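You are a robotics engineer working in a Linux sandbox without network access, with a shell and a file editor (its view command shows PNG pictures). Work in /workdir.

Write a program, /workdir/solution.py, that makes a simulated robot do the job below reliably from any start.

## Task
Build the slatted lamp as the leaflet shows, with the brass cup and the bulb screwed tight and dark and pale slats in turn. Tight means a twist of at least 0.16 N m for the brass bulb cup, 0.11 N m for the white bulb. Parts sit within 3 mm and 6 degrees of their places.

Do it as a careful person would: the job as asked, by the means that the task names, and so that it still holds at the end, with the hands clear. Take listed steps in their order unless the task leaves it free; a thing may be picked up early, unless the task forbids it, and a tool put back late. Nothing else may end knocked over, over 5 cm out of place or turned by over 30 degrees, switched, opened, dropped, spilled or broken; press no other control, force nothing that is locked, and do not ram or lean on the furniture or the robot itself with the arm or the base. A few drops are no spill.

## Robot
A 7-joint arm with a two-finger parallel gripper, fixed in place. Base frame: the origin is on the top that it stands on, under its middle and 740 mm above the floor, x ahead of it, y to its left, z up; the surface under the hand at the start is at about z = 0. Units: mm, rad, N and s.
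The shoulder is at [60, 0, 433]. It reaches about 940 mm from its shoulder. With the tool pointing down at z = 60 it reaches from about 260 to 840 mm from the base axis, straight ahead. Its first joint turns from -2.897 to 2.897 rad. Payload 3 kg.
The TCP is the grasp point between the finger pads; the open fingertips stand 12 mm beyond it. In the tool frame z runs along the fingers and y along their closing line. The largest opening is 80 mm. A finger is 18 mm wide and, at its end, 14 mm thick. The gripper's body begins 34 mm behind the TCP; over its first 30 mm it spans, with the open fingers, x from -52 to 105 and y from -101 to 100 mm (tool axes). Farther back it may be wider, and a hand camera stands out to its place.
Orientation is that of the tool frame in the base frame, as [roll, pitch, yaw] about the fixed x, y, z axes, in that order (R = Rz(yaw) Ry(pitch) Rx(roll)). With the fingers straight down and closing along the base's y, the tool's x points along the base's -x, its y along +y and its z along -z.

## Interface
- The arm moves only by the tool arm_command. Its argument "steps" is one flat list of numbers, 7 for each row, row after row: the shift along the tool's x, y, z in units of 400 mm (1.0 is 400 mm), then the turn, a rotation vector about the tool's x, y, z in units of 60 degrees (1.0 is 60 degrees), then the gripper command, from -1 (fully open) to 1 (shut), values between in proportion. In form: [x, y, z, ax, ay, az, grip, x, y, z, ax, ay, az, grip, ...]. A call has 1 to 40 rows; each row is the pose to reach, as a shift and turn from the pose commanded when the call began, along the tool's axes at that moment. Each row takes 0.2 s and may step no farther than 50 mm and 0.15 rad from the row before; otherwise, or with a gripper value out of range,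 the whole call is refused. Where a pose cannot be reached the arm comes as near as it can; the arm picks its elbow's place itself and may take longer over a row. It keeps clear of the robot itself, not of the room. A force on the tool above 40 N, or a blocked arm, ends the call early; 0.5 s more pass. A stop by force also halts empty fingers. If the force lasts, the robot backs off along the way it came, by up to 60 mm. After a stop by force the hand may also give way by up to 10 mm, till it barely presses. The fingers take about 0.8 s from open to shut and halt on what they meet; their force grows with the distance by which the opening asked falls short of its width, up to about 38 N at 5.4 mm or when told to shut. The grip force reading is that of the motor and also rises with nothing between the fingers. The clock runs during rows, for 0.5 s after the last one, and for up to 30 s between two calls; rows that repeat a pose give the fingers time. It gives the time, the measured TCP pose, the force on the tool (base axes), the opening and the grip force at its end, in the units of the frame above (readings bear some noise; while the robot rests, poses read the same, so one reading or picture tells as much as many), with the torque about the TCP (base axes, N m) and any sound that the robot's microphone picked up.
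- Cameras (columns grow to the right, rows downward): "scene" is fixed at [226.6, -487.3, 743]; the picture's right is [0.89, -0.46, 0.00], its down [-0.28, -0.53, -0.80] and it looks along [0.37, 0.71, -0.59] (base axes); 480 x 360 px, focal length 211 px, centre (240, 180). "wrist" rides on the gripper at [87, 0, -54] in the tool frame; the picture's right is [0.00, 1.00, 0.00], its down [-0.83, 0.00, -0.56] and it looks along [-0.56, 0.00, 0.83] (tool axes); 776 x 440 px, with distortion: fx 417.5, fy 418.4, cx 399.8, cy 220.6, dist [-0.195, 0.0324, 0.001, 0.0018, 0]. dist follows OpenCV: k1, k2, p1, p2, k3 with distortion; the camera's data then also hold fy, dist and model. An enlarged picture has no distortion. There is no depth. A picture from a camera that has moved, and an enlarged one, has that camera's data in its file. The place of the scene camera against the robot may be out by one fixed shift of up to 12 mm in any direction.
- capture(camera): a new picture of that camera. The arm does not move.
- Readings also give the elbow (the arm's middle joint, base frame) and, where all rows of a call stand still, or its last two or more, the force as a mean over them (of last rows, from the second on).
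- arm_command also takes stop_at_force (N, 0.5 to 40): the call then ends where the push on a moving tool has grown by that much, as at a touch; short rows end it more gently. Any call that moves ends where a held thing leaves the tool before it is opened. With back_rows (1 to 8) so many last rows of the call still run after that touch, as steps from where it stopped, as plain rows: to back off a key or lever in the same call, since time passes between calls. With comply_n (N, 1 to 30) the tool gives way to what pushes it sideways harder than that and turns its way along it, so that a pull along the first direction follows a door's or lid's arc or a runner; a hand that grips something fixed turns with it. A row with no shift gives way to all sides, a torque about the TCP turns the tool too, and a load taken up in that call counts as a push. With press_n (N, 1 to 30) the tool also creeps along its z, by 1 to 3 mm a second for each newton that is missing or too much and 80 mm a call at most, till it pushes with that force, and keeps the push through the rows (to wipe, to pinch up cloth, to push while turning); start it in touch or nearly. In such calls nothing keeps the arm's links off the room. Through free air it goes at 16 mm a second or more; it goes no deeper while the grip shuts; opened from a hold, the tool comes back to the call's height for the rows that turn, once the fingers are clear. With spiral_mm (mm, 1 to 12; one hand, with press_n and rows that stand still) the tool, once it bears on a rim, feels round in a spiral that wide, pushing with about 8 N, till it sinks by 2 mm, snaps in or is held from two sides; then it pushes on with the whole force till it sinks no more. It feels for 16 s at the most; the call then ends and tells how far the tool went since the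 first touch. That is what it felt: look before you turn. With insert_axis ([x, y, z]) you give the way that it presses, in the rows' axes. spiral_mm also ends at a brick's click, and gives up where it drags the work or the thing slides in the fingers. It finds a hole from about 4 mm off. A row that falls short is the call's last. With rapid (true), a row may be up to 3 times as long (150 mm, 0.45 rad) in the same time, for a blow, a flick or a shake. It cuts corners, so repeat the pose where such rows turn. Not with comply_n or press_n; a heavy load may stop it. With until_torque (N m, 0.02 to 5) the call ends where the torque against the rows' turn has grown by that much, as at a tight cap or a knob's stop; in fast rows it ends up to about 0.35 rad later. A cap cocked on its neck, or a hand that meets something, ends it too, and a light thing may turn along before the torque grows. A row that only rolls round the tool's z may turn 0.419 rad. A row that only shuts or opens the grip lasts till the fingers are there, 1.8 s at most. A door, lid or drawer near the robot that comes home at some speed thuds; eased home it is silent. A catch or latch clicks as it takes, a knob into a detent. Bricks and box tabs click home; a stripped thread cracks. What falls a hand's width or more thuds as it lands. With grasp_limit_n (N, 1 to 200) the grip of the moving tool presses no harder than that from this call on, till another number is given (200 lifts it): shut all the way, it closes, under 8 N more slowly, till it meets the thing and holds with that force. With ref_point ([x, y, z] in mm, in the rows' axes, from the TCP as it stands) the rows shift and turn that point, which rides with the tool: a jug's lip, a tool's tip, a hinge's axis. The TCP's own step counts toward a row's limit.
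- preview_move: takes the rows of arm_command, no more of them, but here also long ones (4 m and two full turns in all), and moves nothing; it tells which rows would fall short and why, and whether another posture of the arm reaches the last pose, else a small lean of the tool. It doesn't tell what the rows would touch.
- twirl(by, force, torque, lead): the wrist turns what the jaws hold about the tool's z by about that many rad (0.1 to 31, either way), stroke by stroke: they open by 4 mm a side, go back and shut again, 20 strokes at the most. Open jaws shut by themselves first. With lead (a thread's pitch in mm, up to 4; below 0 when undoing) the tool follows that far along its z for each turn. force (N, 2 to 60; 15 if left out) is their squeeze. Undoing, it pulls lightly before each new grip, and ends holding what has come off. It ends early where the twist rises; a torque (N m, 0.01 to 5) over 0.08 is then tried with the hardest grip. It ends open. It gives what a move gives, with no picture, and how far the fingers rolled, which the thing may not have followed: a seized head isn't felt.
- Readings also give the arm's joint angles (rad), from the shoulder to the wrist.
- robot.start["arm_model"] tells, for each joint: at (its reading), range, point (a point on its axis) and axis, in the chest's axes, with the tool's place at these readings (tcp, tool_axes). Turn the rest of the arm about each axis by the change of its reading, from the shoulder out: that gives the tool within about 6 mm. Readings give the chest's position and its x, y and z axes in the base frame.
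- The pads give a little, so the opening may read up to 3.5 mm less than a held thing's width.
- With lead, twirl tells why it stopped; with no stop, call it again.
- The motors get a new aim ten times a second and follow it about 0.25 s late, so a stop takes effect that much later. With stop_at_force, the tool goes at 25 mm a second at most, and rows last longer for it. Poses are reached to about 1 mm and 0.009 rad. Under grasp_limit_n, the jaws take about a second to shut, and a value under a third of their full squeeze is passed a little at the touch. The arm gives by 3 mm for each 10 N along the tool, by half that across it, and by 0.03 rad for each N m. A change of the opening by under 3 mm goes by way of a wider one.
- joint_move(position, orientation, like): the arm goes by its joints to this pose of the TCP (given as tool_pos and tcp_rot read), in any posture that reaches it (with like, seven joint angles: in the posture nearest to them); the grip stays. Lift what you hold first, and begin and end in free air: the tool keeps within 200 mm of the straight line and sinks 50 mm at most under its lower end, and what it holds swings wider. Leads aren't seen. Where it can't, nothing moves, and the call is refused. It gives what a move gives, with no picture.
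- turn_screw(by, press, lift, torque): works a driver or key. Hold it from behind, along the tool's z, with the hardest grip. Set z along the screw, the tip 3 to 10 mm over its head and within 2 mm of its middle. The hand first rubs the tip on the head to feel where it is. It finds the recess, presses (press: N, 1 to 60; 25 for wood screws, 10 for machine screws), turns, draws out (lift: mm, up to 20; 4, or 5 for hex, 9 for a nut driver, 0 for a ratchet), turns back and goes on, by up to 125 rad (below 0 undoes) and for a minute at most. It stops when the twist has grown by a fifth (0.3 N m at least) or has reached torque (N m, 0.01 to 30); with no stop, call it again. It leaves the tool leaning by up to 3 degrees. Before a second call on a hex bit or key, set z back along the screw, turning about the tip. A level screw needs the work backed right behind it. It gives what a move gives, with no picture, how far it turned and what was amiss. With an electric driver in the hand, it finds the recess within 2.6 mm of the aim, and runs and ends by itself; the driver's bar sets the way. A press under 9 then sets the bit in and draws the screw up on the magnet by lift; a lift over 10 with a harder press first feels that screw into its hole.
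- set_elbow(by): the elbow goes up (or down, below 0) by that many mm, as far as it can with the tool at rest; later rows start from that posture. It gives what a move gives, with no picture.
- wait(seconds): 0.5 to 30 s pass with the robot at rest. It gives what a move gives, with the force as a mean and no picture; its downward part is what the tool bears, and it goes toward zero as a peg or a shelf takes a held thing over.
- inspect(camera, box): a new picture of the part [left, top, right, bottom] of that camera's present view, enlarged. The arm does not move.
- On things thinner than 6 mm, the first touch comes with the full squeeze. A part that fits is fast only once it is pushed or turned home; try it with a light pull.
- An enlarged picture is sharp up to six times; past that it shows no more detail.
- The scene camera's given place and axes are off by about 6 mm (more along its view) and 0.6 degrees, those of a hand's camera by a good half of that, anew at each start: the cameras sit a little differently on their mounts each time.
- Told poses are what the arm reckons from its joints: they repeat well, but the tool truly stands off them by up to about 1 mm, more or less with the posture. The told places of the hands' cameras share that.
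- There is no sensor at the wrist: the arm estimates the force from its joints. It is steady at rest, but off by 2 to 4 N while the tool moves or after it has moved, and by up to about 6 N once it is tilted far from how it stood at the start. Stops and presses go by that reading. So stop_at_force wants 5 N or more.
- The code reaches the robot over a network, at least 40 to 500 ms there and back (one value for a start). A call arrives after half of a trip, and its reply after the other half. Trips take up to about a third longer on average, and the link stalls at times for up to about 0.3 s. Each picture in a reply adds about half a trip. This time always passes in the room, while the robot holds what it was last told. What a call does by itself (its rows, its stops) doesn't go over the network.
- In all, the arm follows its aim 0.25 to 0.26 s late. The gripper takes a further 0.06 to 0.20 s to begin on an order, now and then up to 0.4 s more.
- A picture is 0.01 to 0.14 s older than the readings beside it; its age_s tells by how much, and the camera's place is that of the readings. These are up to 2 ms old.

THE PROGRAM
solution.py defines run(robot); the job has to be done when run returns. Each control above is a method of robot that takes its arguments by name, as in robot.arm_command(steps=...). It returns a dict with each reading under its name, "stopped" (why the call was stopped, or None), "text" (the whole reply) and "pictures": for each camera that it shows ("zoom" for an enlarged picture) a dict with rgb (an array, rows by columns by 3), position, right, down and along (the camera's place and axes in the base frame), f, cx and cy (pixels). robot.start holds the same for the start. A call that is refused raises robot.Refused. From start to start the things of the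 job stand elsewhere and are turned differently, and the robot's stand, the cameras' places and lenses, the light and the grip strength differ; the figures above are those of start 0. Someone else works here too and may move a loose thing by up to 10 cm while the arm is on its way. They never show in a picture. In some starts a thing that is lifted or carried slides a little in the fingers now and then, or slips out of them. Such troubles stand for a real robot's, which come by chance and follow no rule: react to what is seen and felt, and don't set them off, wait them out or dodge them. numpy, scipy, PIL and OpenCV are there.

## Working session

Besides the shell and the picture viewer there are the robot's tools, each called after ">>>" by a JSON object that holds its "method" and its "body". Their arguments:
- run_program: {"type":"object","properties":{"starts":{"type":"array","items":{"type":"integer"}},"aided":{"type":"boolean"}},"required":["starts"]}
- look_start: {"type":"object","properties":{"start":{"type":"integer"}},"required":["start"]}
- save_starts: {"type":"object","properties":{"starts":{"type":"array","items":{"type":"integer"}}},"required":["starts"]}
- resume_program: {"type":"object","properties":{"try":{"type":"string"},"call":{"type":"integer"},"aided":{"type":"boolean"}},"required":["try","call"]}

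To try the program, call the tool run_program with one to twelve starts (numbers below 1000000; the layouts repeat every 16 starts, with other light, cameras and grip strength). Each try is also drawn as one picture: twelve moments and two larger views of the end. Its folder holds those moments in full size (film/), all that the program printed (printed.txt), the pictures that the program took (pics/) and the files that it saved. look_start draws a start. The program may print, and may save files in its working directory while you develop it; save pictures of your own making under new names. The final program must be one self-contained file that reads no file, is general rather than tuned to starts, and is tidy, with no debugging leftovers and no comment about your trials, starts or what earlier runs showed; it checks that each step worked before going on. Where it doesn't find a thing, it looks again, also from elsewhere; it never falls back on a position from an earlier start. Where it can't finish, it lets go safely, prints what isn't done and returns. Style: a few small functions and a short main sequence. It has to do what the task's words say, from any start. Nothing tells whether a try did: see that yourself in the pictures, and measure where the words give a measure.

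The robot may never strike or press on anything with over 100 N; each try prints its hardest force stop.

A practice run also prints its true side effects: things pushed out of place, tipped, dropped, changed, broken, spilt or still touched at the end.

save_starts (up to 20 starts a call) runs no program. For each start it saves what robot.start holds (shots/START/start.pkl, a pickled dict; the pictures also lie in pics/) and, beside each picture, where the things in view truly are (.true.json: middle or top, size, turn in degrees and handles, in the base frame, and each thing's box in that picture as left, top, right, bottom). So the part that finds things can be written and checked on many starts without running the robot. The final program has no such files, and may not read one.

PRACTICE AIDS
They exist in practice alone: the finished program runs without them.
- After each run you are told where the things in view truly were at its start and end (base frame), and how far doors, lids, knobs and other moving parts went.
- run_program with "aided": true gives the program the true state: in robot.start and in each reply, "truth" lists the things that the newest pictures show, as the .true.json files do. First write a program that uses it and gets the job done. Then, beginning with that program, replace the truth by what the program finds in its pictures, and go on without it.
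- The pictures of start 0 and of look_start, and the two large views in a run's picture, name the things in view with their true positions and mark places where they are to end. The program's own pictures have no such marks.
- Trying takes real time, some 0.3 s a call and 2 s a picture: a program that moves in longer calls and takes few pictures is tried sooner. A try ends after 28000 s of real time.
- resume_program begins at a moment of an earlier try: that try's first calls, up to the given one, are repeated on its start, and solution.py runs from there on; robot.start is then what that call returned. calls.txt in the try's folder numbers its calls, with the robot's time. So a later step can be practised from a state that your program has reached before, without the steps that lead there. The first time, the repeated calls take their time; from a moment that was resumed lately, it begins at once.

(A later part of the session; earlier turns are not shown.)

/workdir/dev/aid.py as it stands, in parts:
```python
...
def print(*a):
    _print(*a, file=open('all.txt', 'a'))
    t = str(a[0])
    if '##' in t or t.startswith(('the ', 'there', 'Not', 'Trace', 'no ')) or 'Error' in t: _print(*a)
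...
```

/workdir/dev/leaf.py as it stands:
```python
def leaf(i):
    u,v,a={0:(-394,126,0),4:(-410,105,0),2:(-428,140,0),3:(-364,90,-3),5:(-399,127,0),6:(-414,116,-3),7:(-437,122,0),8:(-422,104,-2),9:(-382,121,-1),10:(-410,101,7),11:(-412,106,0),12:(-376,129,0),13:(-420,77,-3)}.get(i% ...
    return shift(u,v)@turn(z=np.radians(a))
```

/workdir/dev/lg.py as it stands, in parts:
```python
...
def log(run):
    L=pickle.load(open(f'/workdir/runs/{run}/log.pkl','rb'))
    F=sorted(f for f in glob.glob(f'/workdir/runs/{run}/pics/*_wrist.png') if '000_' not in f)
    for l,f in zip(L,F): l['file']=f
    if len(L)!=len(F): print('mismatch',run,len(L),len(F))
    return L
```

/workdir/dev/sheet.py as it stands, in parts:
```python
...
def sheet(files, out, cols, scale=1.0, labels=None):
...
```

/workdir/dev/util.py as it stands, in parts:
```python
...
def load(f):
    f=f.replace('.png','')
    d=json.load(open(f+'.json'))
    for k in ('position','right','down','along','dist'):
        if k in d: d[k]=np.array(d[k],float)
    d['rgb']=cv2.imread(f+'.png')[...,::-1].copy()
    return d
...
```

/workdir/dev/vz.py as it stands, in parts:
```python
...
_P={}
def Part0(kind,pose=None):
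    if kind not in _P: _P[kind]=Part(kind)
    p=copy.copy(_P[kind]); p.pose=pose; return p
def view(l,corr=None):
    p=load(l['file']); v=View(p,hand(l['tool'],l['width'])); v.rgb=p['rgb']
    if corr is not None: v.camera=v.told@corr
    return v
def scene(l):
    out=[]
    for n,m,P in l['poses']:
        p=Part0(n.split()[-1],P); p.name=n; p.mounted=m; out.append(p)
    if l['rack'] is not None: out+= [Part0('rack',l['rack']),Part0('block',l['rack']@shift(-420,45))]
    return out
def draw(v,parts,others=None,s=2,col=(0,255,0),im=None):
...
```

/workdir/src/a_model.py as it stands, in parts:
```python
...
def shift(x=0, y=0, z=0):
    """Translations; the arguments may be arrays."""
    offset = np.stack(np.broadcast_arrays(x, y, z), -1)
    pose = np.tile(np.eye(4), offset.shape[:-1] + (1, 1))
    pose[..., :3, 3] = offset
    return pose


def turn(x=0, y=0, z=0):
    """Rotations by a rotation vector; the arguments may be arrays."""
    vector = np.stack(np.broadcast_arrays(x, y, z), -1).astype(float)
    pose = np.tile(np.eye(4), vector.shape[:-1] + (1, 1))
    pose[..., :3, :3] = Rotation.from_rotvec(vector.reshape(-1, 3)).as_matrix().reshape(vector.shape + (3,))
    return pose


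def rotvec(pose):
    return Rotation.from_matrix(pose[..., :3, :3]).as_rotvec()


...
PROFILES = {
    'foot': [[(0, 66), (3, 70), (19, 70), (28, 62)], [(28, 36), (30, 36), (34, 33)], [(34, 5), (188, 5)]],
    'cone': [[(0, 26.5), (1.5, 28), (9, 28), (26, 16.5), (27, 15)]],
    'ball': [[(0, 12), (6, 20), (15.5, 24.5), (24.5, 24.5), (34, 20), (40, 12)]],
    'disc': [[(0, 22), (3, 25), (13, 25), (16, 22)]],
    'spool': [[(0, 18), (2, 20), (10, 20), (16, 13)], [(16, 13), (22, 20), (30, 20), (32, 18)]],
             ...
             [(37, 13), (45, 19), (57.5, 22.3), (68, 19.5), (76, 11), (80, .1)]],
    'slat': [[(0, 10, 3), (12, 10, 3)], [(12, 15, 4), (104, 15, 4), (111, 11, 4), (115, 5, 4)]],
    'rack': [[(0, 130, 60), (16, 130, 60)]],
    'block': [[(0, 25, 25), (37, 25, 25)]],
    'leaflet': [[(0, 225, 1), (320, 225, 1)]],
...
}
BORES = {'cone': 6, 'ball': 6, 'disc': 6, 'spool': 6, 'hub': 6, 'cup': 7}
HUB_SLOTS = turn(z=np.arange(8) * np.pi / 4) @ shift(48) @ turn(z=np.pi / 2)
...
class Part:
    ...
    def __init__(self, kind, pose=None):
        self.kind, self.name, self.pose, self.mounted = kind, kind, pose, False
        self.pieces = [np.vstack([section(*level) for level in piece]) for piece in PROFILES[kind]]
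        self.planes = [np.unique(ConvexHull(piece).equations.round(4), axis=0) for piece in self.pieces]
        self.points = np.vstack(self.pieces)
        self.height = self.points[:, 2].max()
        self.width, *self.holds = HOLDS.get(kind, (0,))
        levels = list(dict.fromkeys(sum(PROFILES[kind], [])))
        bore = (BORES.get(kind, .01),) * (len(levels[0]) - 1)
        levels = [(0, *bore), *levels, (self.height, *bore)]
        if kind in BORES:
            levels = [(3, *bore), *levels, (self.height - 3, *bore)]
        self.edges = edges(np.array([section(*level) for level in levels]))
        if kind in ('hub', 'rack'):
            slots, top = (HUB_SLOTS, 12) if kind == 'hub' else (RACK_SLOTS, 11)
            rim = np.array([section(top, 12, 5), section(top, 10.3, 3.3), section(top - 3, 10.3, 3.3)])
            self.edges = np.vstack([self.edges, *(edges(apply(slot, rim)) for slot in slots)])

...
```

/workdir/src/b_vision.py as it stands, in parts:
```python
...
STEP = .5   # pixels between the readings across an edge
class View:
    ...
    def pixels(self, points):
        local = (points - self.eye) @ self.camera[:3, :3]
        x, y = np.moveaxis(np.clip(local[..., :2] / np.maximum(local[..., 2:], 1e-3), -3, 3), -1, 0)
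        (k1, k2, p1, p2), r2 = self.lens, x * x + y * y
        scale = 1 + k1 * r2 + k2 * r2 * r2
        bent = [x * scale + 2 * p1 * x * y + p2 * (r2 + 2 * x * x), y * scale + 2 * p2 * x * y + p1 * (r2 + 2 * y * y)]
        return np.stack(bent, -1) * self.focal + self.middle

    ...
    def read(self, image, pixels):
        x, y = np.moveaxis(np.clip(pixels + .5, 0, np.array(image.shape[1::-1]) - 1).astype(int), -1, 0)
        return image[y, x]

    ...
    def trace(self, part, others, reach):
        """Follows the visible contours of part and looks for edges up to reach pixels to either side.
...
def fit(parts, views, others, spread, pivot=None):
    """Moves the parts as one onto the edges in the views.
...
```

```bash
cd /workdir && for f in drop.py lg.py vz.py cal.py prof.py fake.py sheet.py util.py; do echo "#### $f"; cat dev/$f; done
```

```text
#### drop.py

def views_of(self, target, n):
    arm = self.arm
    yaw, lean = (g.ravel() for g in np.meshgrid(np.arange(12) * np.pi / 6, [0, .15, .3, .6]))
    tools = shift(*target) @ turn(z=yaw) @ turn(y=lean) @ DOWN @ shift(126, 0, -261)
    costs = arm.costs(tools, 40, self.solids()); dirs = tools[:, :3, :3] @ [-.56, 0, .83]
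    for k in range(n):
        for i in np.argsort(costs + .5 * np.abs([to_polar(t)[5] - to_polar(arm.tool)[5] for t in tools]))[:4]:
            if np.isfinite(costs[i]) and arm.travel(tools[i], self.solids()): break
        else: return
        costs = costs + 10 * np.maximum(0, .7 - norm(dirs - dirs[i], axis=1))
        snap(self, 'fallen')
def _run(robot):
    self = Job(robot); arm = self.arm; survey(self)
    rng = np.random.default_rng(int(robot.start['tool_pos'][0] + 999))
    todo = [self.part[k] for k in ('cone', 'ball', 'disc', 'spool', 'hub', 'cup', 'bulb')] + list(rng.permutation(self.slats))
    for part in todo:
        try:
            for attempt in range(2):
                try:
                    ok = self.pick(part, part.pose[None], 20); break
                except Mishap as e:
                    print('  ', e); ok = False
                    if 'moved' not in str(e): break
            if not ok: part.pose = None if part.kind == 'slat' else part.pose; continue
            h = rng.choice([0, 0, 40, 120, 200]); d = rng.normal(0, 25, 2) * (h > 0)
            if h: arm.travel(climb(shift(*d) @ arm.tool, arm.tool[2, 3] + h)[-1], self.solids())
            at = part.pose[:3, 3].copy(); lean = tilt(arm.tool)
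            arm.held = None; arm.opening = arm.held_width + 5
            arm.command(np.array([shift(*rng.normal(0, 3, 2), 10) @ arm.tool]))
            arm.reply = robot.wait(seconds=2)
            arm.move(*climb(arm.tool, max(arm.tool[2, 3] + 30, 230)))
            part.pose = None; n = len(LOG)
            views_of(self, [at[0], at[1], 15], 4)
            truth = [t for l in LOG[n:] for t in l['truth']]
            for l in LOG[n:]: l['part'] = part.name; l['at'] = at
            L = [t for t in truth if t['name'].split()[-1] == part.kind and (part.kind != 'slat' or (t['name'] == part.name and t['tilt'] > 3))]
            L = {tuple(t['centre']): t for t in L}.values()
            print('drop', part.name, 'from', at.round(), 'lean', round(lean, 2), '->', [((np.array(t['centre']) - at * [1, 1, 0]).round(), t['tilt'], t['yaw']) for t in L])
            if part.kind != 'slat' and L:
                t = list(L)[0]; part.pose = shift(*t['centre'][:2], 0)
        except Mishap as e:
            print('  ', e); arm.held = None; arm.move(*climb(arm.tool, 300))
#### lg.py
import sys,pickle,glob; sys.path.insert(0,'/workdir/dev')
from util import *
exec(open('/workdir/src/a_model.py').read())
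def log(run):
    L=pickle.load(open(f'/workdir/runs/{run}/log.pkl','rb'))
    F=sorted(f for f in glob.glob(f'/workdir/runs/{run}/pics/*_wrist.png') if '000_' not in f)
    for l,f in zip(L,F): l['file']=f
    if len(L)!=len(F): print('mismatch',run,len(L),len(F))
    return L
#### vz.py
exec(open('/workdir/dev/lg.py').read())
exec(open('/workdir/src/b_vision.py').read())
import time
def hand(tool,width):
    return [Part0('finger', tool @ turn(z=a) @ shift(0, width/2+9.5) @ turn(x=.13)) for a in (0,np.pi)]
import copy
_P={}
def Part0(kind,pose=None):
    if kind not in _P: _P[kind]=Part(kind)
    p=copy.copy(_P[kind]); p.pose=pose; return p
def view(l,corr=None):
    p=load(l['file']); v=View(p,hand(l['tool'],l['width'])); v.rgb=p['rgb']
    if corr is not None: v.camera=v.told@corr
    return v
def scene(l):
    out=[]
    for n,m,P in l['poses']:
        p=Part0(n.split()[-1],P); p.name=n; p.mounted=m; out.append(p)
    if l['rack'] is not None: out+= [Part0('rack',l['rack']),Part0('block',l['rack']@shift(-420,45))]
    return out
def draw(v,parts,others=None,s=2,col=(0,255,0),im=None):
    if im is None: im=cv2.resize(v.rgb[...,::-1],None,fx=s,fy=s,interpolation=cv2.INTER_CUBIC)
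    for p in parts:
        o,c=p.contours(apply(inv(p.pose),v.eye[None])[0]); b=p.edges[o|c]; P=apply(p.pose,b[:,0]); k=v.shows(v.pixels(P))
        for q in [p,*v.hand,*(others if others is not None else parts)]:
            k[k]=~q.hides(P[k],v.eye,-.5 if q is p else .7)
        for u in (v.pixels(P[k])+.5)*s-.5: cv2.circle(im,tuple(np.rint(u*4).astype(int).tolist()),3,col,-1,cv2.LINE_AA,2)
    return im
#### cal.py
exec(open('/workdir/dev/vz.py').read())
CAL={}
for run in sorted(os.listdir('runs')):
    if not run.startswith(('027','028','029')): continue
    L=log(run); ls=[l for l in L if l['tag'].startswith(('survey','calib'))]; V=[view(l) for l in ls]
    S=scene(ls[6]); P=[p for p in S if p.kind not in('slat','block')]; c0=np.array([p.centre for p in P])
    t=time.time(); CAL[run]=calibrate(P,V,S); o,n,r=calibrate.last
    d=np.array([p.centre for p in P])-c0
    print(run,o[:3],np.degrees(o[3:]),n,round(r,2),'err mean',d.mean(0)[:2],'sd',d.std(0)[:2],round(time.time()-t,1))
pickle.dump(CAL,open('dev/cal.pkl','wb'))
#### prof.py
exec(open('/workdir/dev/vz.py').read())
CAL=pickle.load(open('dev/cal.pkl','rb'))
PROFILES['foot'][2]=[(34,5),(184,5),(188,3.5)]
PROFILES['cup']=[[(0,13),(2,15),(45,15),(47,13.5)]]
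PROFILES['hub']=[[(0,59),(1,60),(11,60),(12,59)],[(12,16),(23,16),(24,15)]]
if os.path.exists('dev/prof.pkl'): a,b=pickle.load(open('dev/prof.pkl','rb')); PROFILES.update(a); BORES.update(b)
kinds=sys.argv[1:]
sets={k:[] for k in kinds}
for run in ['027_start2','028_start166','028_start167','028_start168','028_start171','028_start172','028_start165']:
    L=log(run)
    cal=[(l,view(l,CAL[run])) for l in L if l['tag'].startswith('calib')]
    for k in kinds:
        grp=list(cal)+[(l,view(l,CAL[run])) for l in L if l['tag']=='look' and l['part']==k][:1]
        S=scene(cal[-1][0]); sets[k].append(([v for l,v in grp],S,[1.5,1.5,0.01,0,0,.01]))
        for l in L:
            if (l['held']==k and l['tag']=='lamp+hand') or (k=='foot' and l['tag']=='lamp+seat' and l['clock']<140) or (k in('hub','cup','bulb') and l['tag']=='lamp+seat' and sum(m for n,m,P in l['poses']) in (6,7,8) and any(n==k and m for n,m,P in l['poses'])):
                sets[k].append(([view(l,CAL[run])],scene(l),[1,1,1 if l['held']==k else .01,0,0,.01]))
for k in kinds:
  for it in range(5):
    _P.pop(k,None); lev=list(dict.fromkeys(sum(PROFILES[k],[]))); A=np.array(lev,float); n=len(A)
    full=np.vstack([A,[A[:,0].max(),BORES.get(k,0.01)]]); rows=[];ms=[]
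    for V,S,spread in sets[k]:
        old=[p for p in S if p.kind==k][0]; p=Part0(k,old.pose); O=[q for q in S if q is not old]
        m,_=fit([p],V,O,spread); ms.append(m)
        if m<.6: continue
        R=[]
        for v in V:
            mv,ln,pk=v.trace(p,O,4)
            if not len(ln): continue
            loc=apply(inv(p.pose),v.last); rho=np.hypot(loc[:,0],loc[:,1]); g=mv[:,:3]@p.pose[:3,:3]
            gr=(g[:,:2]*loc[:,:2]).sum(1)/rho; gz=g[:,2]; q=np.column_stack([loc[:,2],rho])
            a,d=full[:-1],np.diff(full,axis=0); t=np.clip(((q[:,None]-a)*d).sum(2)/(d*d).sum(1),0,1); ds=norm(q[:,None]-a-t[...,None]*d,axis=2); j=ds.argmin(1); i=np.arange(len(j)); t=t[i,j]; ok=ds[i,j]<.5
            J=np.zeros((len(j),n+1,2)); G=np.column_stack([gz,gr]); J[i,j]+=(1-t)[:,None]*G; J[i,j+1]+=t[:,None]*G
            st=(np.arange(pk.shape[1])-pk.shape[1]//2)*STEP; pull=pk**2*np.exp(-(st/(2 if it<3 else 1.2))**2/2); w=np.sqrt(ln/30*pull.sum(1)/(pull.sum(1)+.15))*ok
            R.append(np.column_stack([mv[:,:3]*spread[:3],J.reshape(len(j),-1),pull@st/(pull.sum(1)+1e-9)])*w[:,None])
        R=np.vstack(R); N=R.T@R; N=N[3:,3:]-N[3:,:3]@inv(N[:3,:3]+np.eye(3)*.3)@N[:3,3:]; rows.append(N)
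    N=sum(rows); pr=np.ones((n+1,2))*1.; top=full[:,0]==full[:,0].max(); pr[top|(full[:,0]==0),0]=1e6
    if k=='foot': pr[top,0]=1
    x=np.linalg.solve(N[:-1,:-1]+np.diag(pr.ravel()),N[:-1,-1]).reshape(-1,2)
    new={l:(round(l[0]+float(x[i,0]),1),round(max(.1,l[1]+float(x[i,1])),1)) for i,l in enumerate(lev)}
    PROFILES[k]=[[new[l] for l in pc] for pc in PROFILES[k]]
    if k in BORES: BORES[k]=round(BORES[k]+float(x[-1,1]),1)
  print(k,PROFILES[k],BORES.get(k),np.percentile(ms,[0,20,50]))
pickle.dump(({k:PROFILES[k] for k in PROFILES if len(PROFILES[k][0][0])==2},BORES),open('dev/prof.pkl','wb'))
#### fake.py
# offline kinematic stand-in for the robot, for testing the planner
import sys,time,pickle,numpy as np
sys.path.insert(0,'/workdir/dev')
from util import truth,bench
src=''.join(open(f'/workdir/src/{f}').read() for f in ('a_model.py','c_arm.py','d_job.py'))
import re
src=re.sub(r'.*# DEV\n','',src)
exec(src)
class Fake:
    class Refused(Exception): pass
    def __init__(s,i):
        s.start=pickle.load(open(f'/workdir/shots/{i}/start.pkl','rb')); s.r=dict(s.start); s.r['elbow']=[0,0,2000]; s.start['elbow']=[0,0,2000]; s.t=0; s.w=80
        s.T=shift(*s.start['tool_pos']); s.T[:3,:3]=Rotation.from_euler('xyz',s.start['tcp_rot']).as_matrix()
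    def arm_command(s,steps,**k):
        R=np.array(steps).reshape(-1,7); r=R[-1]; s.T=s.T@shift(*r[:3]*400)@turn(*r[3:6]*np.pi/3); s.t+=.2*len(R)+.7
        w=(1-r[6])*40
        s.r=dict(s.r,tool_pos=s.T[:3,3].tolist(),tcp_rot=Rotation.from_matrix(s.T[:3,:3]).as_euler('xyz').tolist(),width=w if w>1 else s.w,text='',stopped=None)
        return s.r
    def preview_move(s,steps): return {'text':''}
    def twirl(s,**k): return dict(s.r,stopped='twist')
exec(open('/workdir/dev/leaf.py').read())
def survey(self):
    i=self.robot.i; c,u,v=bench(i); self.rack=shift(*c)@turn(z=np.arctan2(u[1],u[0]))
    self.leaflet=self.rack@leaf(i)
    for t in truth(i):
        w=t['name'].split(); P=shift(*t['centre'][:2],t['foot_top_z'][0])@turn(z=np.radians(t['yaw']))
        if w[-1]=='slat': p=Part('slat',t['name']); p.pose=P; self.slats.append(p)
        else: self.part[w[-1]].pose=P
Job.survey=survey
for n in ('look_at','look_in_hand','look_at_lamp','check_seat','recover','finish'): setattr(Job,n,lambda *a:None)
opt=Job.options
def look_at(self,part): pass
pk=Job.pick
def pick(self,part,goals,rise):
    tr=self.arm.travel
    def travel(goal,solids,lowest=0,then=()):
        self.robot.w=self.arm.opening-10
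        return tr(goal,solids,lowest,then)
    self.arm.travel=travel; r0=np.hypot(part.pose[0,3]-60,part.pose[1,3])
    ok=pk(self,part,goals,rise); del self.arm.travel
    t=np.degrees(tilt(self.arm.tool))
    self.robot.log.append(f"{part.name[:1] if part.kind=='slat' else part.kind}"+(f"[r{r0:.0f} t{t:.0f} w{self.robot.w:.0f}]" if t>1 or (part.kind=='slat' and self.robot.w>20) else '')+('' if ok else '!FAIL'))
    return ok
Job.pick=pick
pd=Job.put_down
def put_down(self,places):
    p=self.arm.held; a=p.pose[:2,3].copy(); pd(self,places); self.robot.log.append(f'->{a.round()}{p.pose[:2,3].round()}')
Job.put_down=put_down
for i in map(int,sys.argv[1:]):
    f=Fake(i); f.i=i; f.log=[]; t=time.time(); run(f); print(i,round(time.time()-t),round(f.t),' '.join(f.log),flush=True)
#### sheet.py
import sys, cv2, numpy as np
def sheet(files, out, cols, scale=1.0, labels=None):
    ims=[cv2.imread(f) if isinstance(f,str) else f for f in files]
    ims=[cv2.resize(i,None,fx=scale,fy=scale,interpolation=cv2.INTER_AREA if scale<1 else cv2.INTER_CUBIC) for i in ims]
    h=max(i.shape[0] for i in ims); w=max(i.shape[1] for i in ims)
    rows=(len(ims)+cols-1)//cols
    S=np.zeros((rows*h,cols*w,3),np.uint8)
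    for k,i in enumerate(ims):
        r,c=divmod(k,cols); S[r*h:r*h+i.shape[0],c*w:c*w+i.shape[1]]=i
        cv2.putText(S,str(labels[k]) if labels else str(k),(c*w+4,r*h+16),0,0.55,(0,255,255),1,cv2.LINE_AA)
    cv2.imwrite(out,S)
if __name__=='__main__':
    sheet(sys.argv[4:],sys.argv[1],int(sys.argv[2]),float(sys.argv[3]),[f.split('/')[-1][:-4] for f in sys.argv[4:]])
#### util.py
import json, numpy as np, cv2, glob, os, pickle
np.set_printoptions(precision=2,suppress=True,linewidth=200)
def load(f):
    f=f.replace('.png','')
    d=json.load(open(f+'.json'))
    for k in ('position','right','down','along','dist'):
        if k in d: d[k]=np.array(d[k],float)
    d['rgb']=cv2.imread(f+'.png')[...,::-1].copy()
    return d
def proj(pic,P):
    d=np.asarray(P,float)-pic['position']
    z=d@pic['along']; x=d@pic['right']/z; y=d@pic['down']/z
    if 'dist' in pic:
        k1,k2,p1,p2,_=pic['dist']; r2=x*x+y*y; f=1+k1*r2+k2*r2*r2
        x,y=x*f+2*p1*x*y+p2*(r2+2*x*x), y*f+p1*(r2+2*y*y)+2*p2*x*y
    return np.stack([pic['cx']+pic['f']*x,pic['cy']+pic.get('fy',pic['f'])*y],-1)
def warp(pic,o,u,v,ur,vr,s):
    a,b=np.meshgrid(np.arange(ur[0],ur[1],1/s),np.arange(vr[1],vr[0],-1/s))
    P=np.array(o)+a[...,None]*np.array(u)+b[...,None]*np.array(v)
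    uv=(proj(pic,P)-0.5).astype(np.float32)
    return cv2.remap(pic['rgb'],uv[...,0],uv[...,1],cv2.INTER_LINEAR)[...,::-1].copy()
def grid(im,ur,vr,s,st=5):
    ov=im.copy()
    for x in range(int(np.ceil(ur[0]/st))*st,int(ur[1])+1,st):
        cv2.line(ov,(int((x-ur[0])*s),0),(int((x-ur[0])*s),im.shape[0]),(255,255,0),1)
    for y in range(int(np.ceil(vr[0]/st))*st,int(vr[1])+1,st):
        cv2.line(ov,(0,int((vr[1]-y)*s)),(im.shape[1],int((vr[1]-y)*s)),(255,255,0),1)
    im=cv2.addWeighted(im,.72,ov,.28,0)
    for x in range(int(np.ceil(ur[0]/st/2))*st*2,int(ur[1])+1,st*2): cv2.putText(im,str(x),(int((x-ur[0])*s)-6,im.shape[0]-4),0,.4,(0,255,255),1)
    for y in range(int(np.ceil(vr[0]/st/2))*st*2,int(vr[1])+1,st*2): cv2.putText(im,str(y),(2,int((vr[1]-y)*s)+4),0,.4,(0,255,255),1)
    return im
def side(f,c,ur,vr,s,st=5):
    p=load(f); d=np.array(c[:2])-p['position'][:2]; d/=np.linalg.norm(d)
    return grid(warp(p,[c[0],c[1],0],[d[1],-d[0],0],[0,0,1],ur,vr,s),ur,vr,s,st)
def truth(i):
    T={}
    for c in ['scene','wrist']:
        for t in json.load(open(f'/workdir/shots/{i}/pics/000_{c}.true.json'))['things']:
            T[(t['name'],tuple(t['centre']))]=t
    return list(T.values())
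def bench(i):
    S=[t for t in truth(i) if 'slat' in t['name'].split()]
    c=np.mean([t['centre'] for t in S],0); c[2]=0; a=np.radians(S[0]['yaw'])
    return c,np.array([np.cos(a),np.sin(a),0]),np.array([-np.sin(a),np.cos(a),0])
```

View /workdir/start0/pics/000_scene.png

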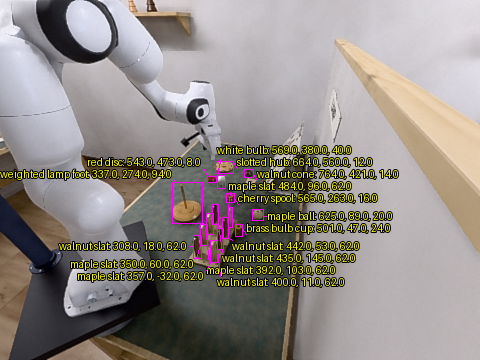

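View /workdir/start0/pics/000_wrist.png

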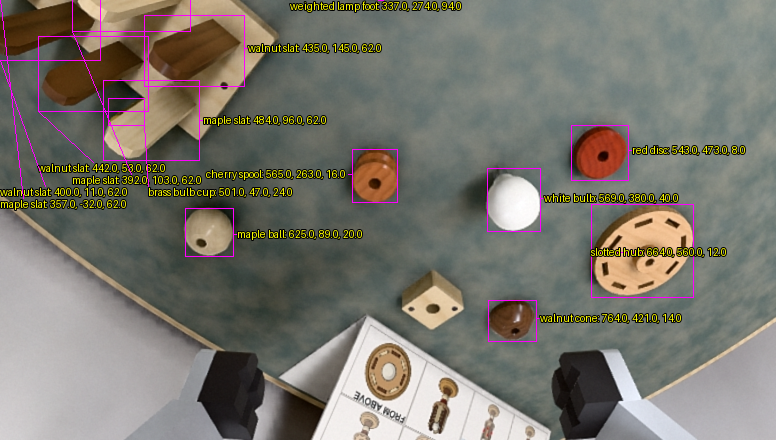

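```bash
cd /workdir && python3 dev/sheet.py dev/s.png 3 0.66 $(ls runs/028_start165/pics/*_wrist.png | sed -n 2,7p) $(ls runs/028_start172/pics/*_wrist.png | sed -n 2,7p)
```

```text
(no output)
```

View /workdir/dev/s.png

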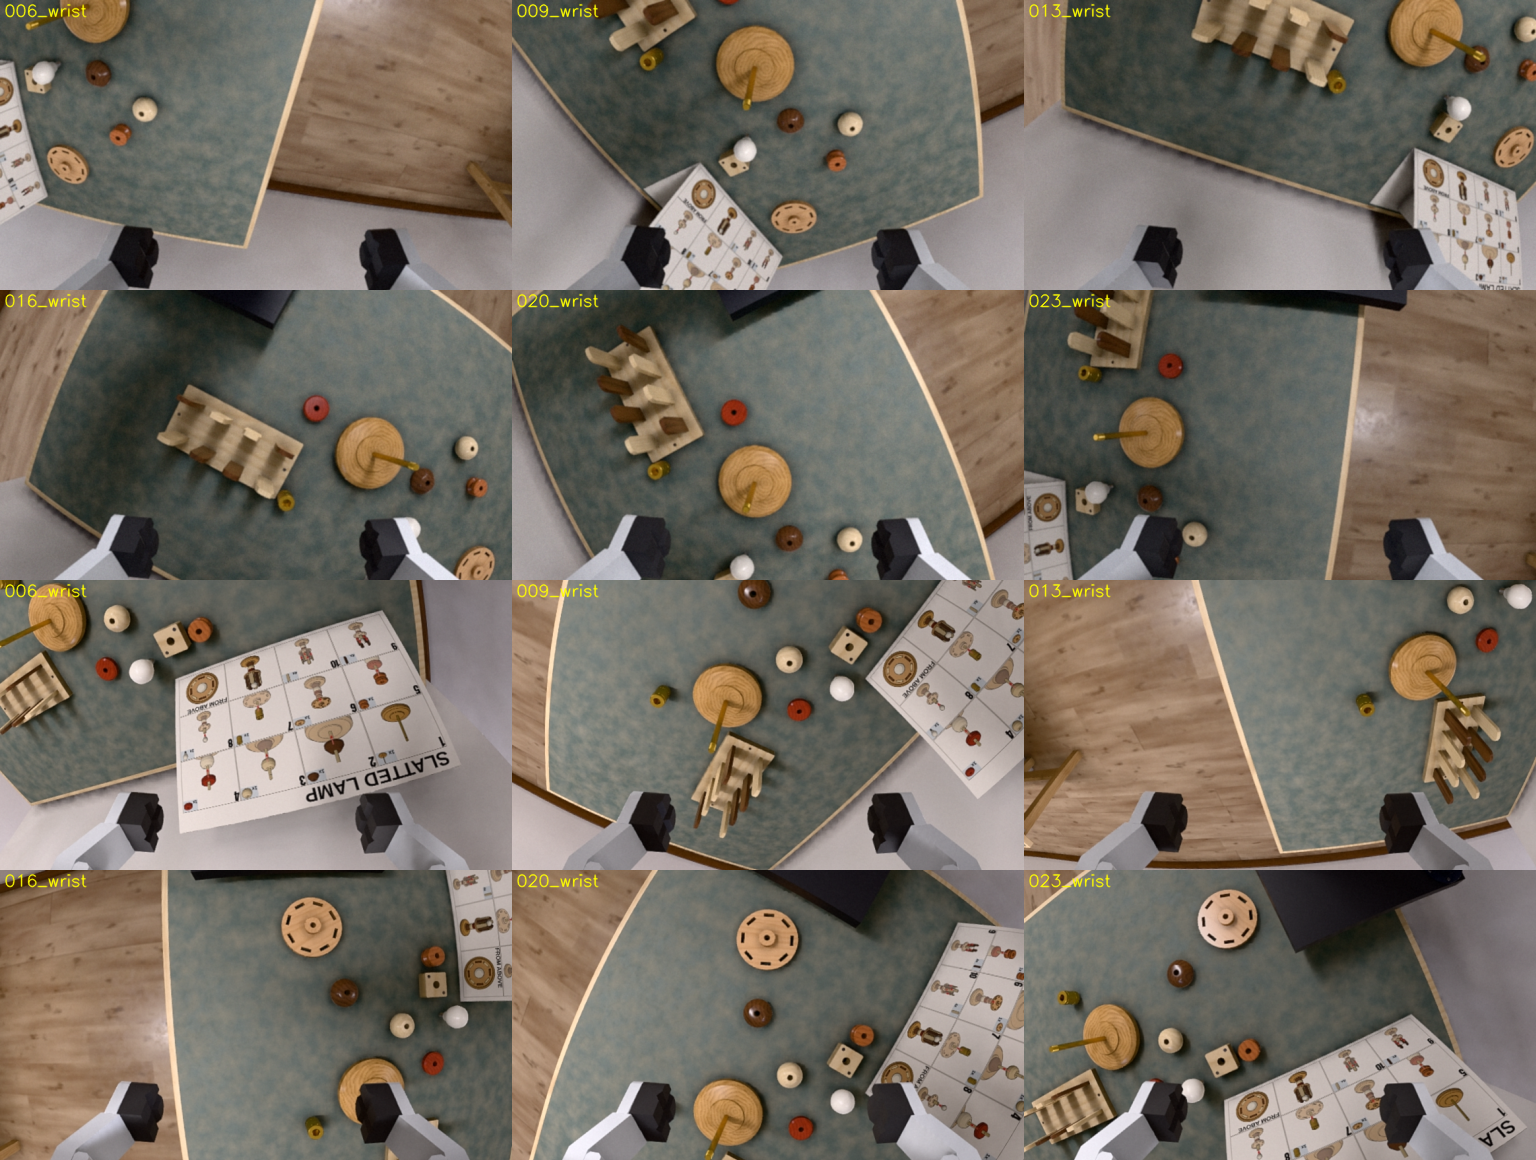

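```bash
cd /workdir && python3 - <<'E'
import re
s=open('src/a_model.py').read()
a=s.index("    'foot': [[(0, 66)"); b=s.index("    'slat': [[(0, 10, 3)")
s=s[:a]+"""    'foot': [[(0, 66), (5, 70), (20, 70), (28, 62)], [(28, 35.5), (30.5, 35.5), (34, 33)],
             [(34, 4.8), (185.5, 4.8), (187.6, 3.8)]],
    'cone': [[(0, 26), (1.7, 28), (9.5, 28), (26.3, 16.5), (27, 15)]],
    'ball': [[(0, 12), (6, 20), (15, 24.5), (25, 24.5), (34, 20), (40, 12)]],
    'disc': [[(0, 21.7), (3, 25), (13, 25), (16, 21.7)]],
    'spool': [[(0, 18), (2, 20), (10, 20), (16, 13)], [(16, 13), (22, 20), (30, 20), (32, 18)]],
    'hub': [[(0, 60), (12, 60)], [(12, 16), (23, 16), (24, 15)]],
    'cup': [[(0, 11.7), (3.2, 15), (47, 15)]],
    'bulb': [[(0, 3.1), (4.9, 6.6), (23.5, 7.2)], [(24.2, 10.7), (36.7, 13.1)],
             [(36.7, 13.1), (45.9, 20), (56.9, 22.6), (67.9, 20.1), (77.3, 11.7), (80, .1)]],
"""+s[b:]
s=s.replace("BORES = {'cone': 6, 'ball': 6, 'disc': 6, 'spool': 6, 'hub': 6, 'cup': 7}","BORES = {'cone': 5.9, 'ball': 5.9, 'disc': 5.9, 'spool': 5.9, 'hub': 5.9, 'cup': 7.2}")
open('src/a_model.py','w').write(s)
E
mv dev/prof.pkl dev/prof_old.pkl
cat > dev/t.py <<'E'
exec(open('/workdir/dev/vz.py').read())
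from sheet import sheet
CAL=pickle.load(open('dev/cal.pkl','rb'))
run='028_start165'; L=log(run)
ls=[l for l in L if l['tag']=='look' and 'slat' in l['part']]
ims=[]
for l in (ls[2],ls[6]):
    v=view(l,CAL[run]); S=scene(l); ims.append(draw(v,S))
sheet(ims,'dev/s.png',1)
E
python3 dev/t.py
```

```text
(no output)
```

View /workdir/dev/s.png

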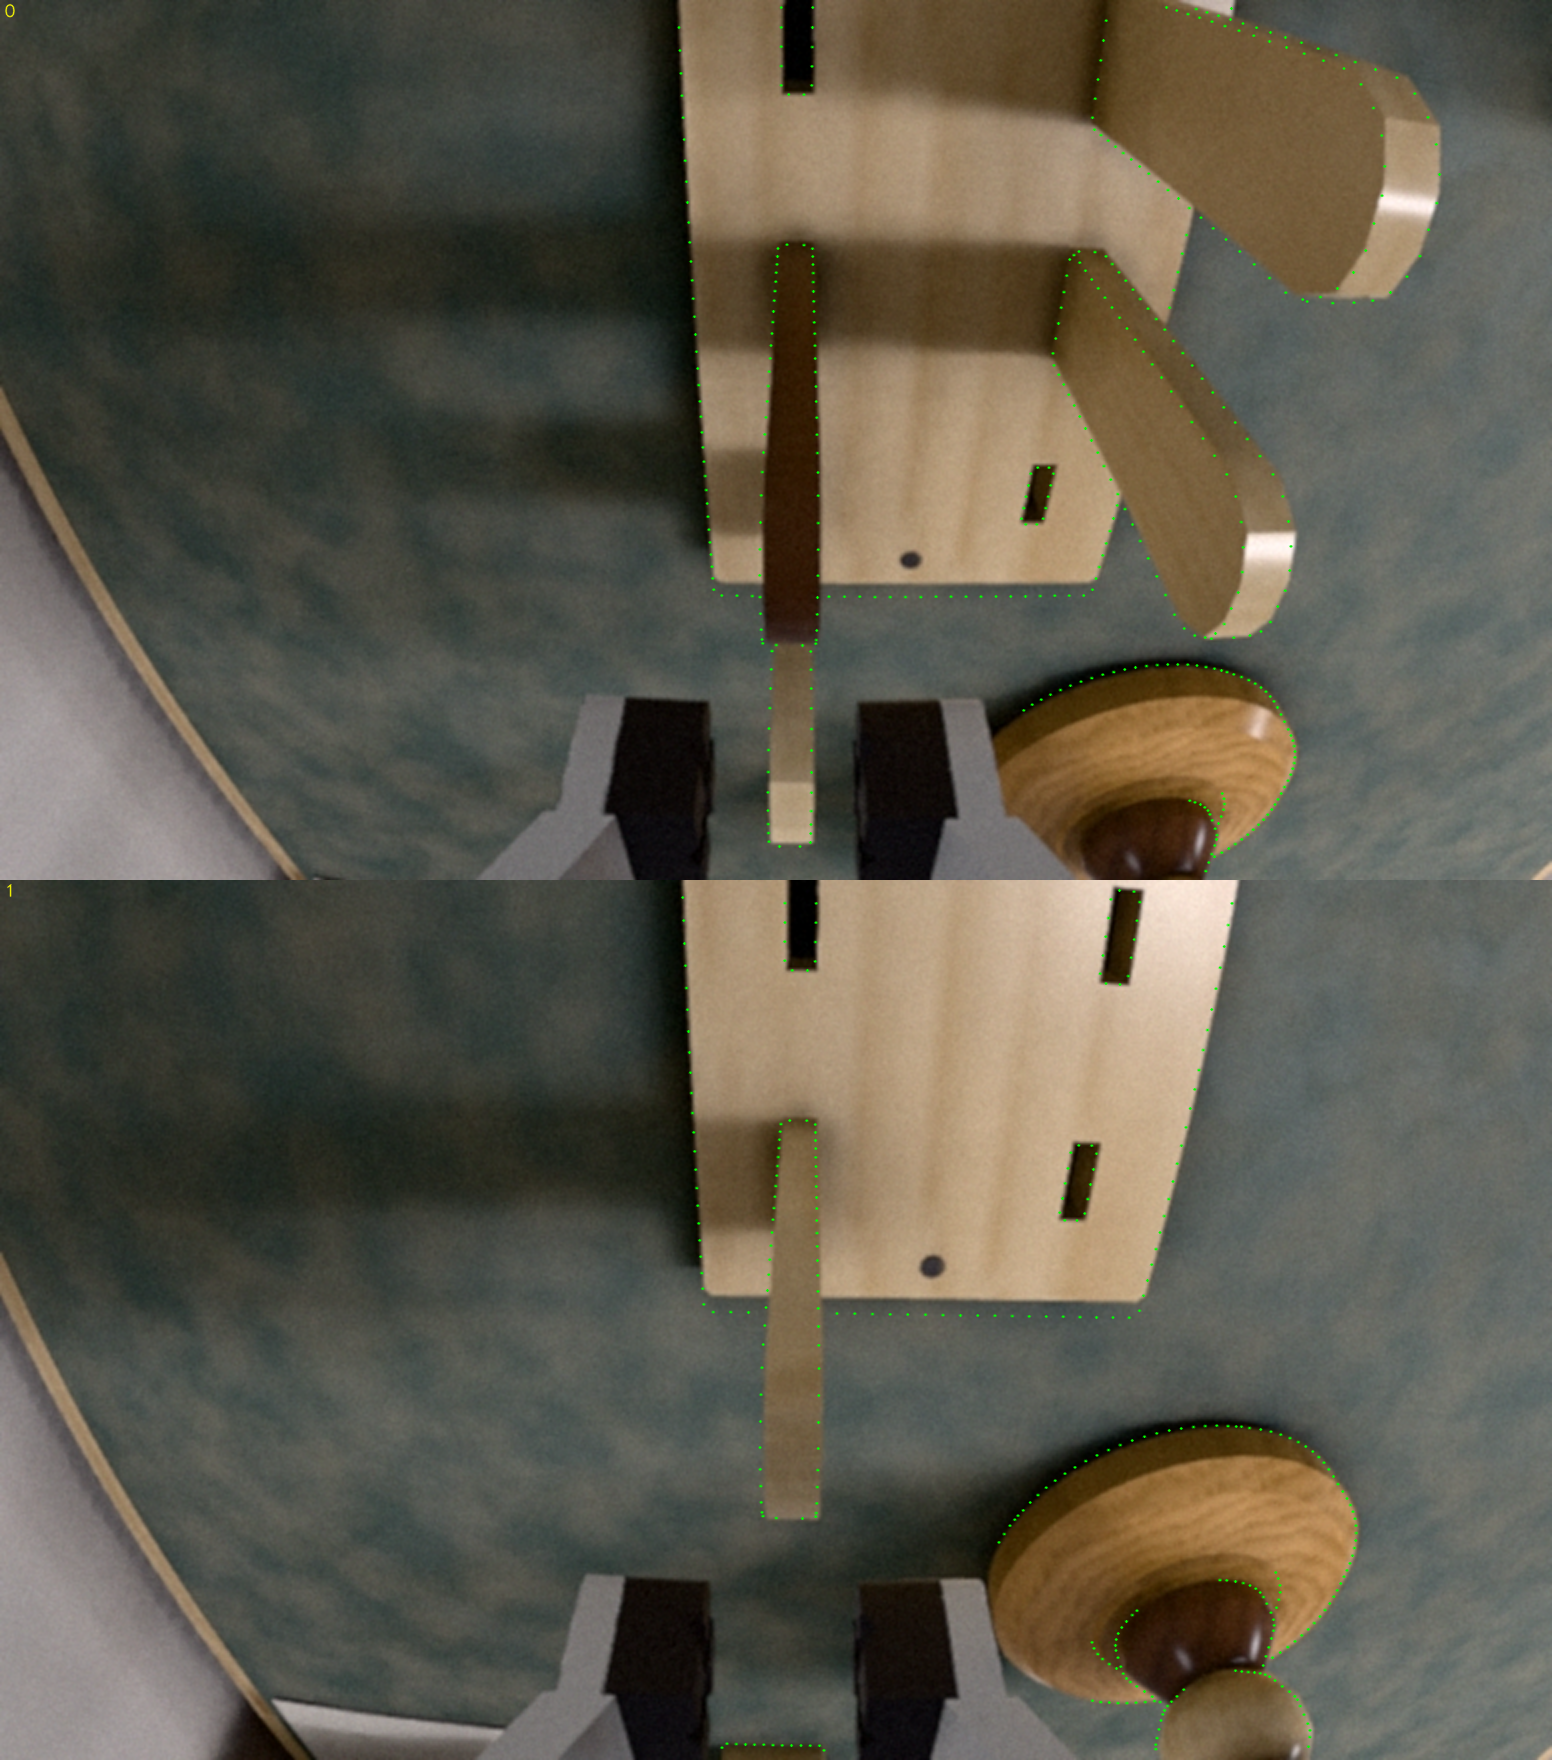

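```bash
cd /workdir && sed -i "s/'rack': \[\[(0, 130, 60), (16, 130, 60)\]\]/'rack': [[(0, 125, 60), (16, 125, 60)]]/" src/a_model.py && cat > dev/box.py <<'E'
exec(open('/workdir/dev/vz.py').read())
CAL=pickle.load(open('dev/cal.pkl','rb'))
def score(p,V,O):
    s=n=0
    for v in V:
        mv,ln,pk=v.trace(p,O,4)
        st=(np.arange(pk.shape[1])-pk.shape[1]//2)*STEP
        if len(ln): s+=ln@(pk*np.exp(-(st/1.0)**2/2)).max(1); n+=ln.sum()
    return s,n
def opt(kind,make,x,steps,sets,spread):
    x=np.array(x,float)
    def f(x):
        PROFILES[kind]=make(x); _P.pop(kind,None); S=N=0
        for V,O,pose in sets:
            p=Part0(kind,pose[0]); fit([p],V,O,spread); s,n=score(p,V,O); S+=s; N+=n; pose[1]=p.pose
        return S/N
    best=f(x)
    for k in (1,1,.5,.25):
        for i in range(len(x)):
            for sg in (1,-1):
                while True:
                    y=x.copy(); y[i]+=sg*k*steps[i]; v=f(y)
                    if v>best: best,x=v,y
                    else: break
        print(kind,x,round(best,3),flush=True)
    f(x)
runs=['027_start2','028_start166','028_start167','028_start165']
R=[];B=[];Z=[]
for run in runs:
    L=log(run)
    ls=[l for l in L if l['tag'].startswith(('survey','calib'))]; V=[view(l,CAL[run]) for l in ls]; S=scene(ls[-1])
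    B.append((V,[p for p in S if p.kind!='block'],[S[-1].pose,None]))
    for l in [l for l in L if l['tag']=='look' and 'slat' in l['part']][2::3]:
        S=scene(l); v=view(l,CAL[run]); R.append(([v],[p for p in S if p.kind!='rack'],[l['rack'],None]))
        for p in S:
            if p.kind=='slat' and not p.mounted: Z.append(([v],[q for q in S if q is not p],[p.pose,None]))
opt('block',lambda x:[[(0,x[0],x[0]),(x[1],x[0],x[0])]],[23,37],[1,2],B,[6,6,.01,0,0,.05])
for (V,O,P),run in zip(B,runs): print((inv(log(run)[8]['rack'])@P[1])[:3,3], rotvec(inv(P[0])@P[1]))
opt('rack',lambda x:[[(0,x[0],x[1]),(x[2],x[0],x[1])]],[125,60,16],[1,1,1],R,[1,1,.01,0,0,.005])
opt('slat',lambda x:[[(0,10,3),(12,10,3)],[(12,x[0],x[1]),(x[2],x[0],x[1]),(x[3],x[4],x[1]),(115,x[5],x[1])]],[15,4,104,111,11,5],[.4,.2,1,1,1,1],Z[::2],[.7,.7,.01,0.01,0.01,.01])
E
time python3 dev/box.py
```

```text
block [24. 37.] 0.326
block [24. 37.] 0.326
block [24. 36.] 0.329
block [24. 36.] 0.329
[-416.32   41.95    0.  ] [ 0.    0.   -0.01]
[-409.39   42.45   -0.  ] [ 0.  0. -0.]
[-415.69   38.53   -0.  ] [0.   0.   0.01]
[-413.82   36.45   -0.  ] [ 0.  0. -0.]
rack [125.  60.  17.] 0.834
rack [124.  60.  17.] 0.835
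rack [124.5  60.   17. ] 0.839
rack [124.5   60.    16.75] 0.852
slat [ 14.6   4.  104.  112.   11.    4. ] 0.697
slat [ 14.6   4.  104.  112.   11.    4. ] 0.697
slat [ 14.8   4.  103.5 112.   11.    4. ] 0.706
slat [ 14.8    3.95 103.75 112.    11.     4.  ] 0.71
real	0m27.039s
user	0m48.765s
sys	0m0.519s
```

```bash
cd /workdir && sed -i "s/'rack': \[\[(0, 125, 60), (16, 125, 60)\]\]/'rack': [[(0, 125, 60), (17, 125, 60)]]/; s/(104, 15, 4), (111, 11, 4), (115, 5, 4)/(104, 15, 4), (112, 11, 4), (115, 4, 4)/; s/slots, top = (HUB_SLOTS, 12) if kind == 'hub' else (RACK_SLOTS, 11)/slots, top = HUB_SLOTS if kind == 'hub' else RACK_SLOTS, 12/" src/a_model.py && cat > dev/t.py <<'E'
exec(open('/workdir/dev/vz.py').read())
from sheet import sheet
CAL=pickle.load(open('dev/cal.pkl','rb'))
ims=[]
for run in ['028_start165','028_start172','028_start166']:
  L=log(run); S=scene(L[8]); b=S[-1]; n=0
  for l in L[:20]:
    v=view(l,CAL[run]); u=v.pixels(b.centre)
    if 60<u[0]<700 and 60<u[1]<330 and n<4:
        n+=1; im=draw(v,[b],S,s=3); x,y=(u*3).astype(int); ims.append(im[y-170:y+170,x-170:x+170])
sheet(ims,'dev/s.png',4)
E
python3 dev/t.py
```

```text
(no output)
```

View /workdir/dev/s.png

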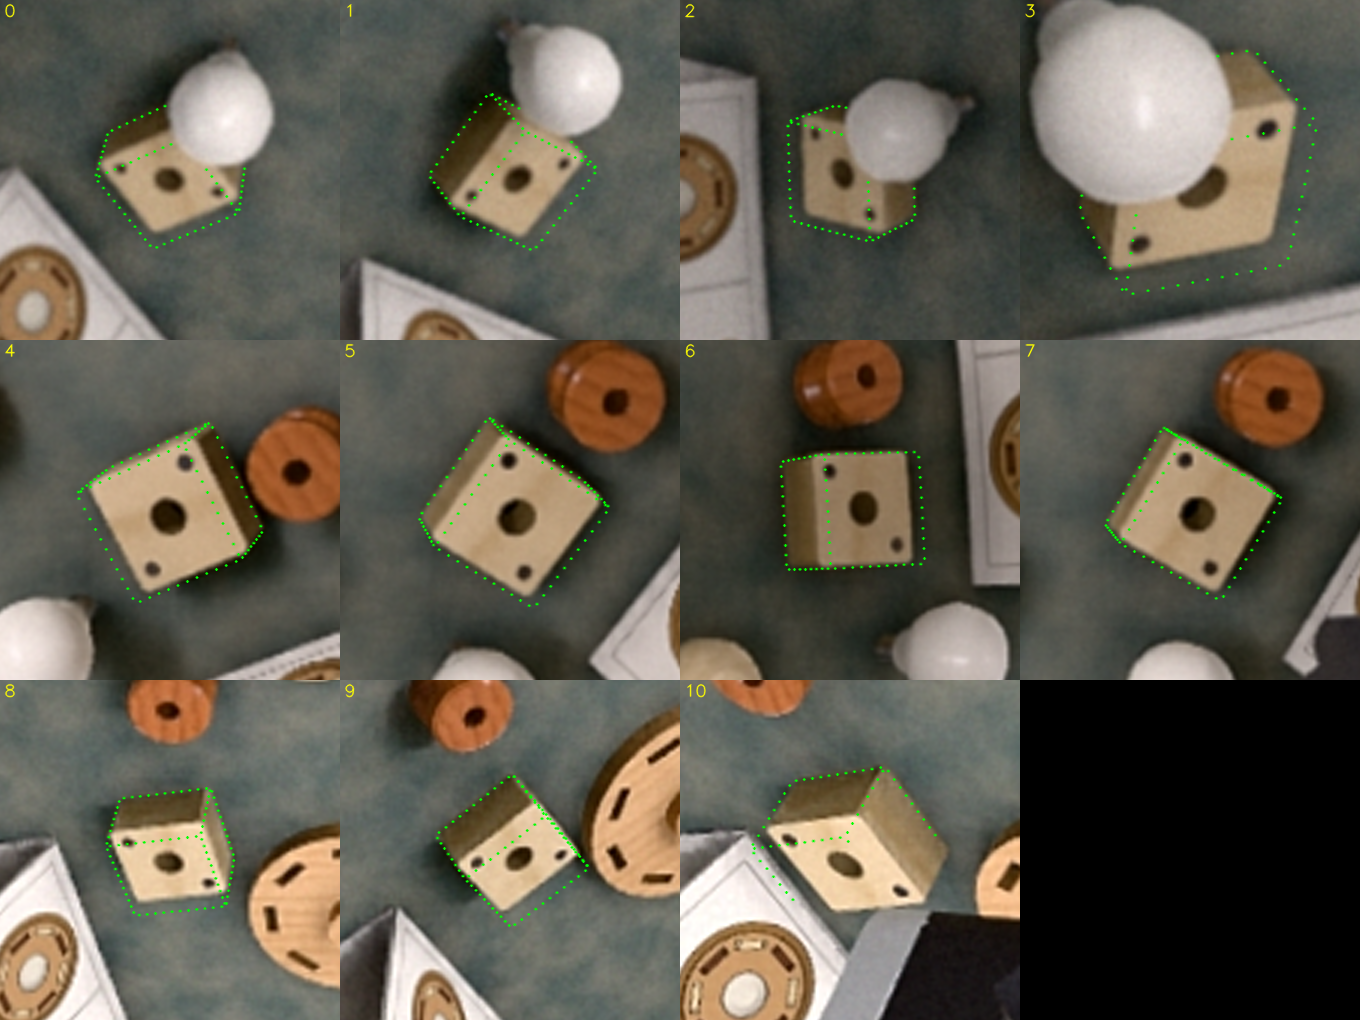

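```bash
cd /workdir && sed -i "s/'block': \[\[(0, 25, 25), (37, 25, 25)\]\]/'block': [[(0, 25, 25), (27, 25, 25)]]/" src/a_model.py && cat > dev/t.py <<'E'
exec(open('/workdir/dev/vz.py').read())
from sheet import sheet
exec(open('/workdir/dev/leaf.py').read())
CAL=pickle.load(open('dev/cal.pkl','rb'))
ims=[]
for run in ['028_start172','028_start169','028_start161']:
  L=log(run); S=scene(L[8]); i=int(run.split('start')[1])
  p=Part0('leaflet',L[8]['rack']@leaf(i)@shift(-225)@turn(x=-.5))
  V=[view(l,CAL[run]) for l in L[:6]]
  print(fit([p],V,S,[15,15,3,.05,.05,.05])[0], fit([p],V,S,[5,5,1,.02,.02,.02])[0], (inv(L[8]['rack'])@p.pose)[:3,3], rotvec(inv(L[8]['rack'])@p.pose))
  for v in V[:3]: ims.append(draw(v,[p,S[-1]],S,s=1))
sheet(ims,'dev/s.png',3,.7)
E
python3 dev/t.py
```

```text
0.5857806948143907 0.5903268305949932 [-607.28  123.87    3.99] [-0.52 -0.   -0.01]
0.7709793758276304 0.7719586639092122 [-610.24  119.85    2.28] [-0.51 -0.   -0.02]
0.9127690714179756 0.912990672512224 [-601.78  127.59    2.27] [-0.52  0.   -0.01]
```

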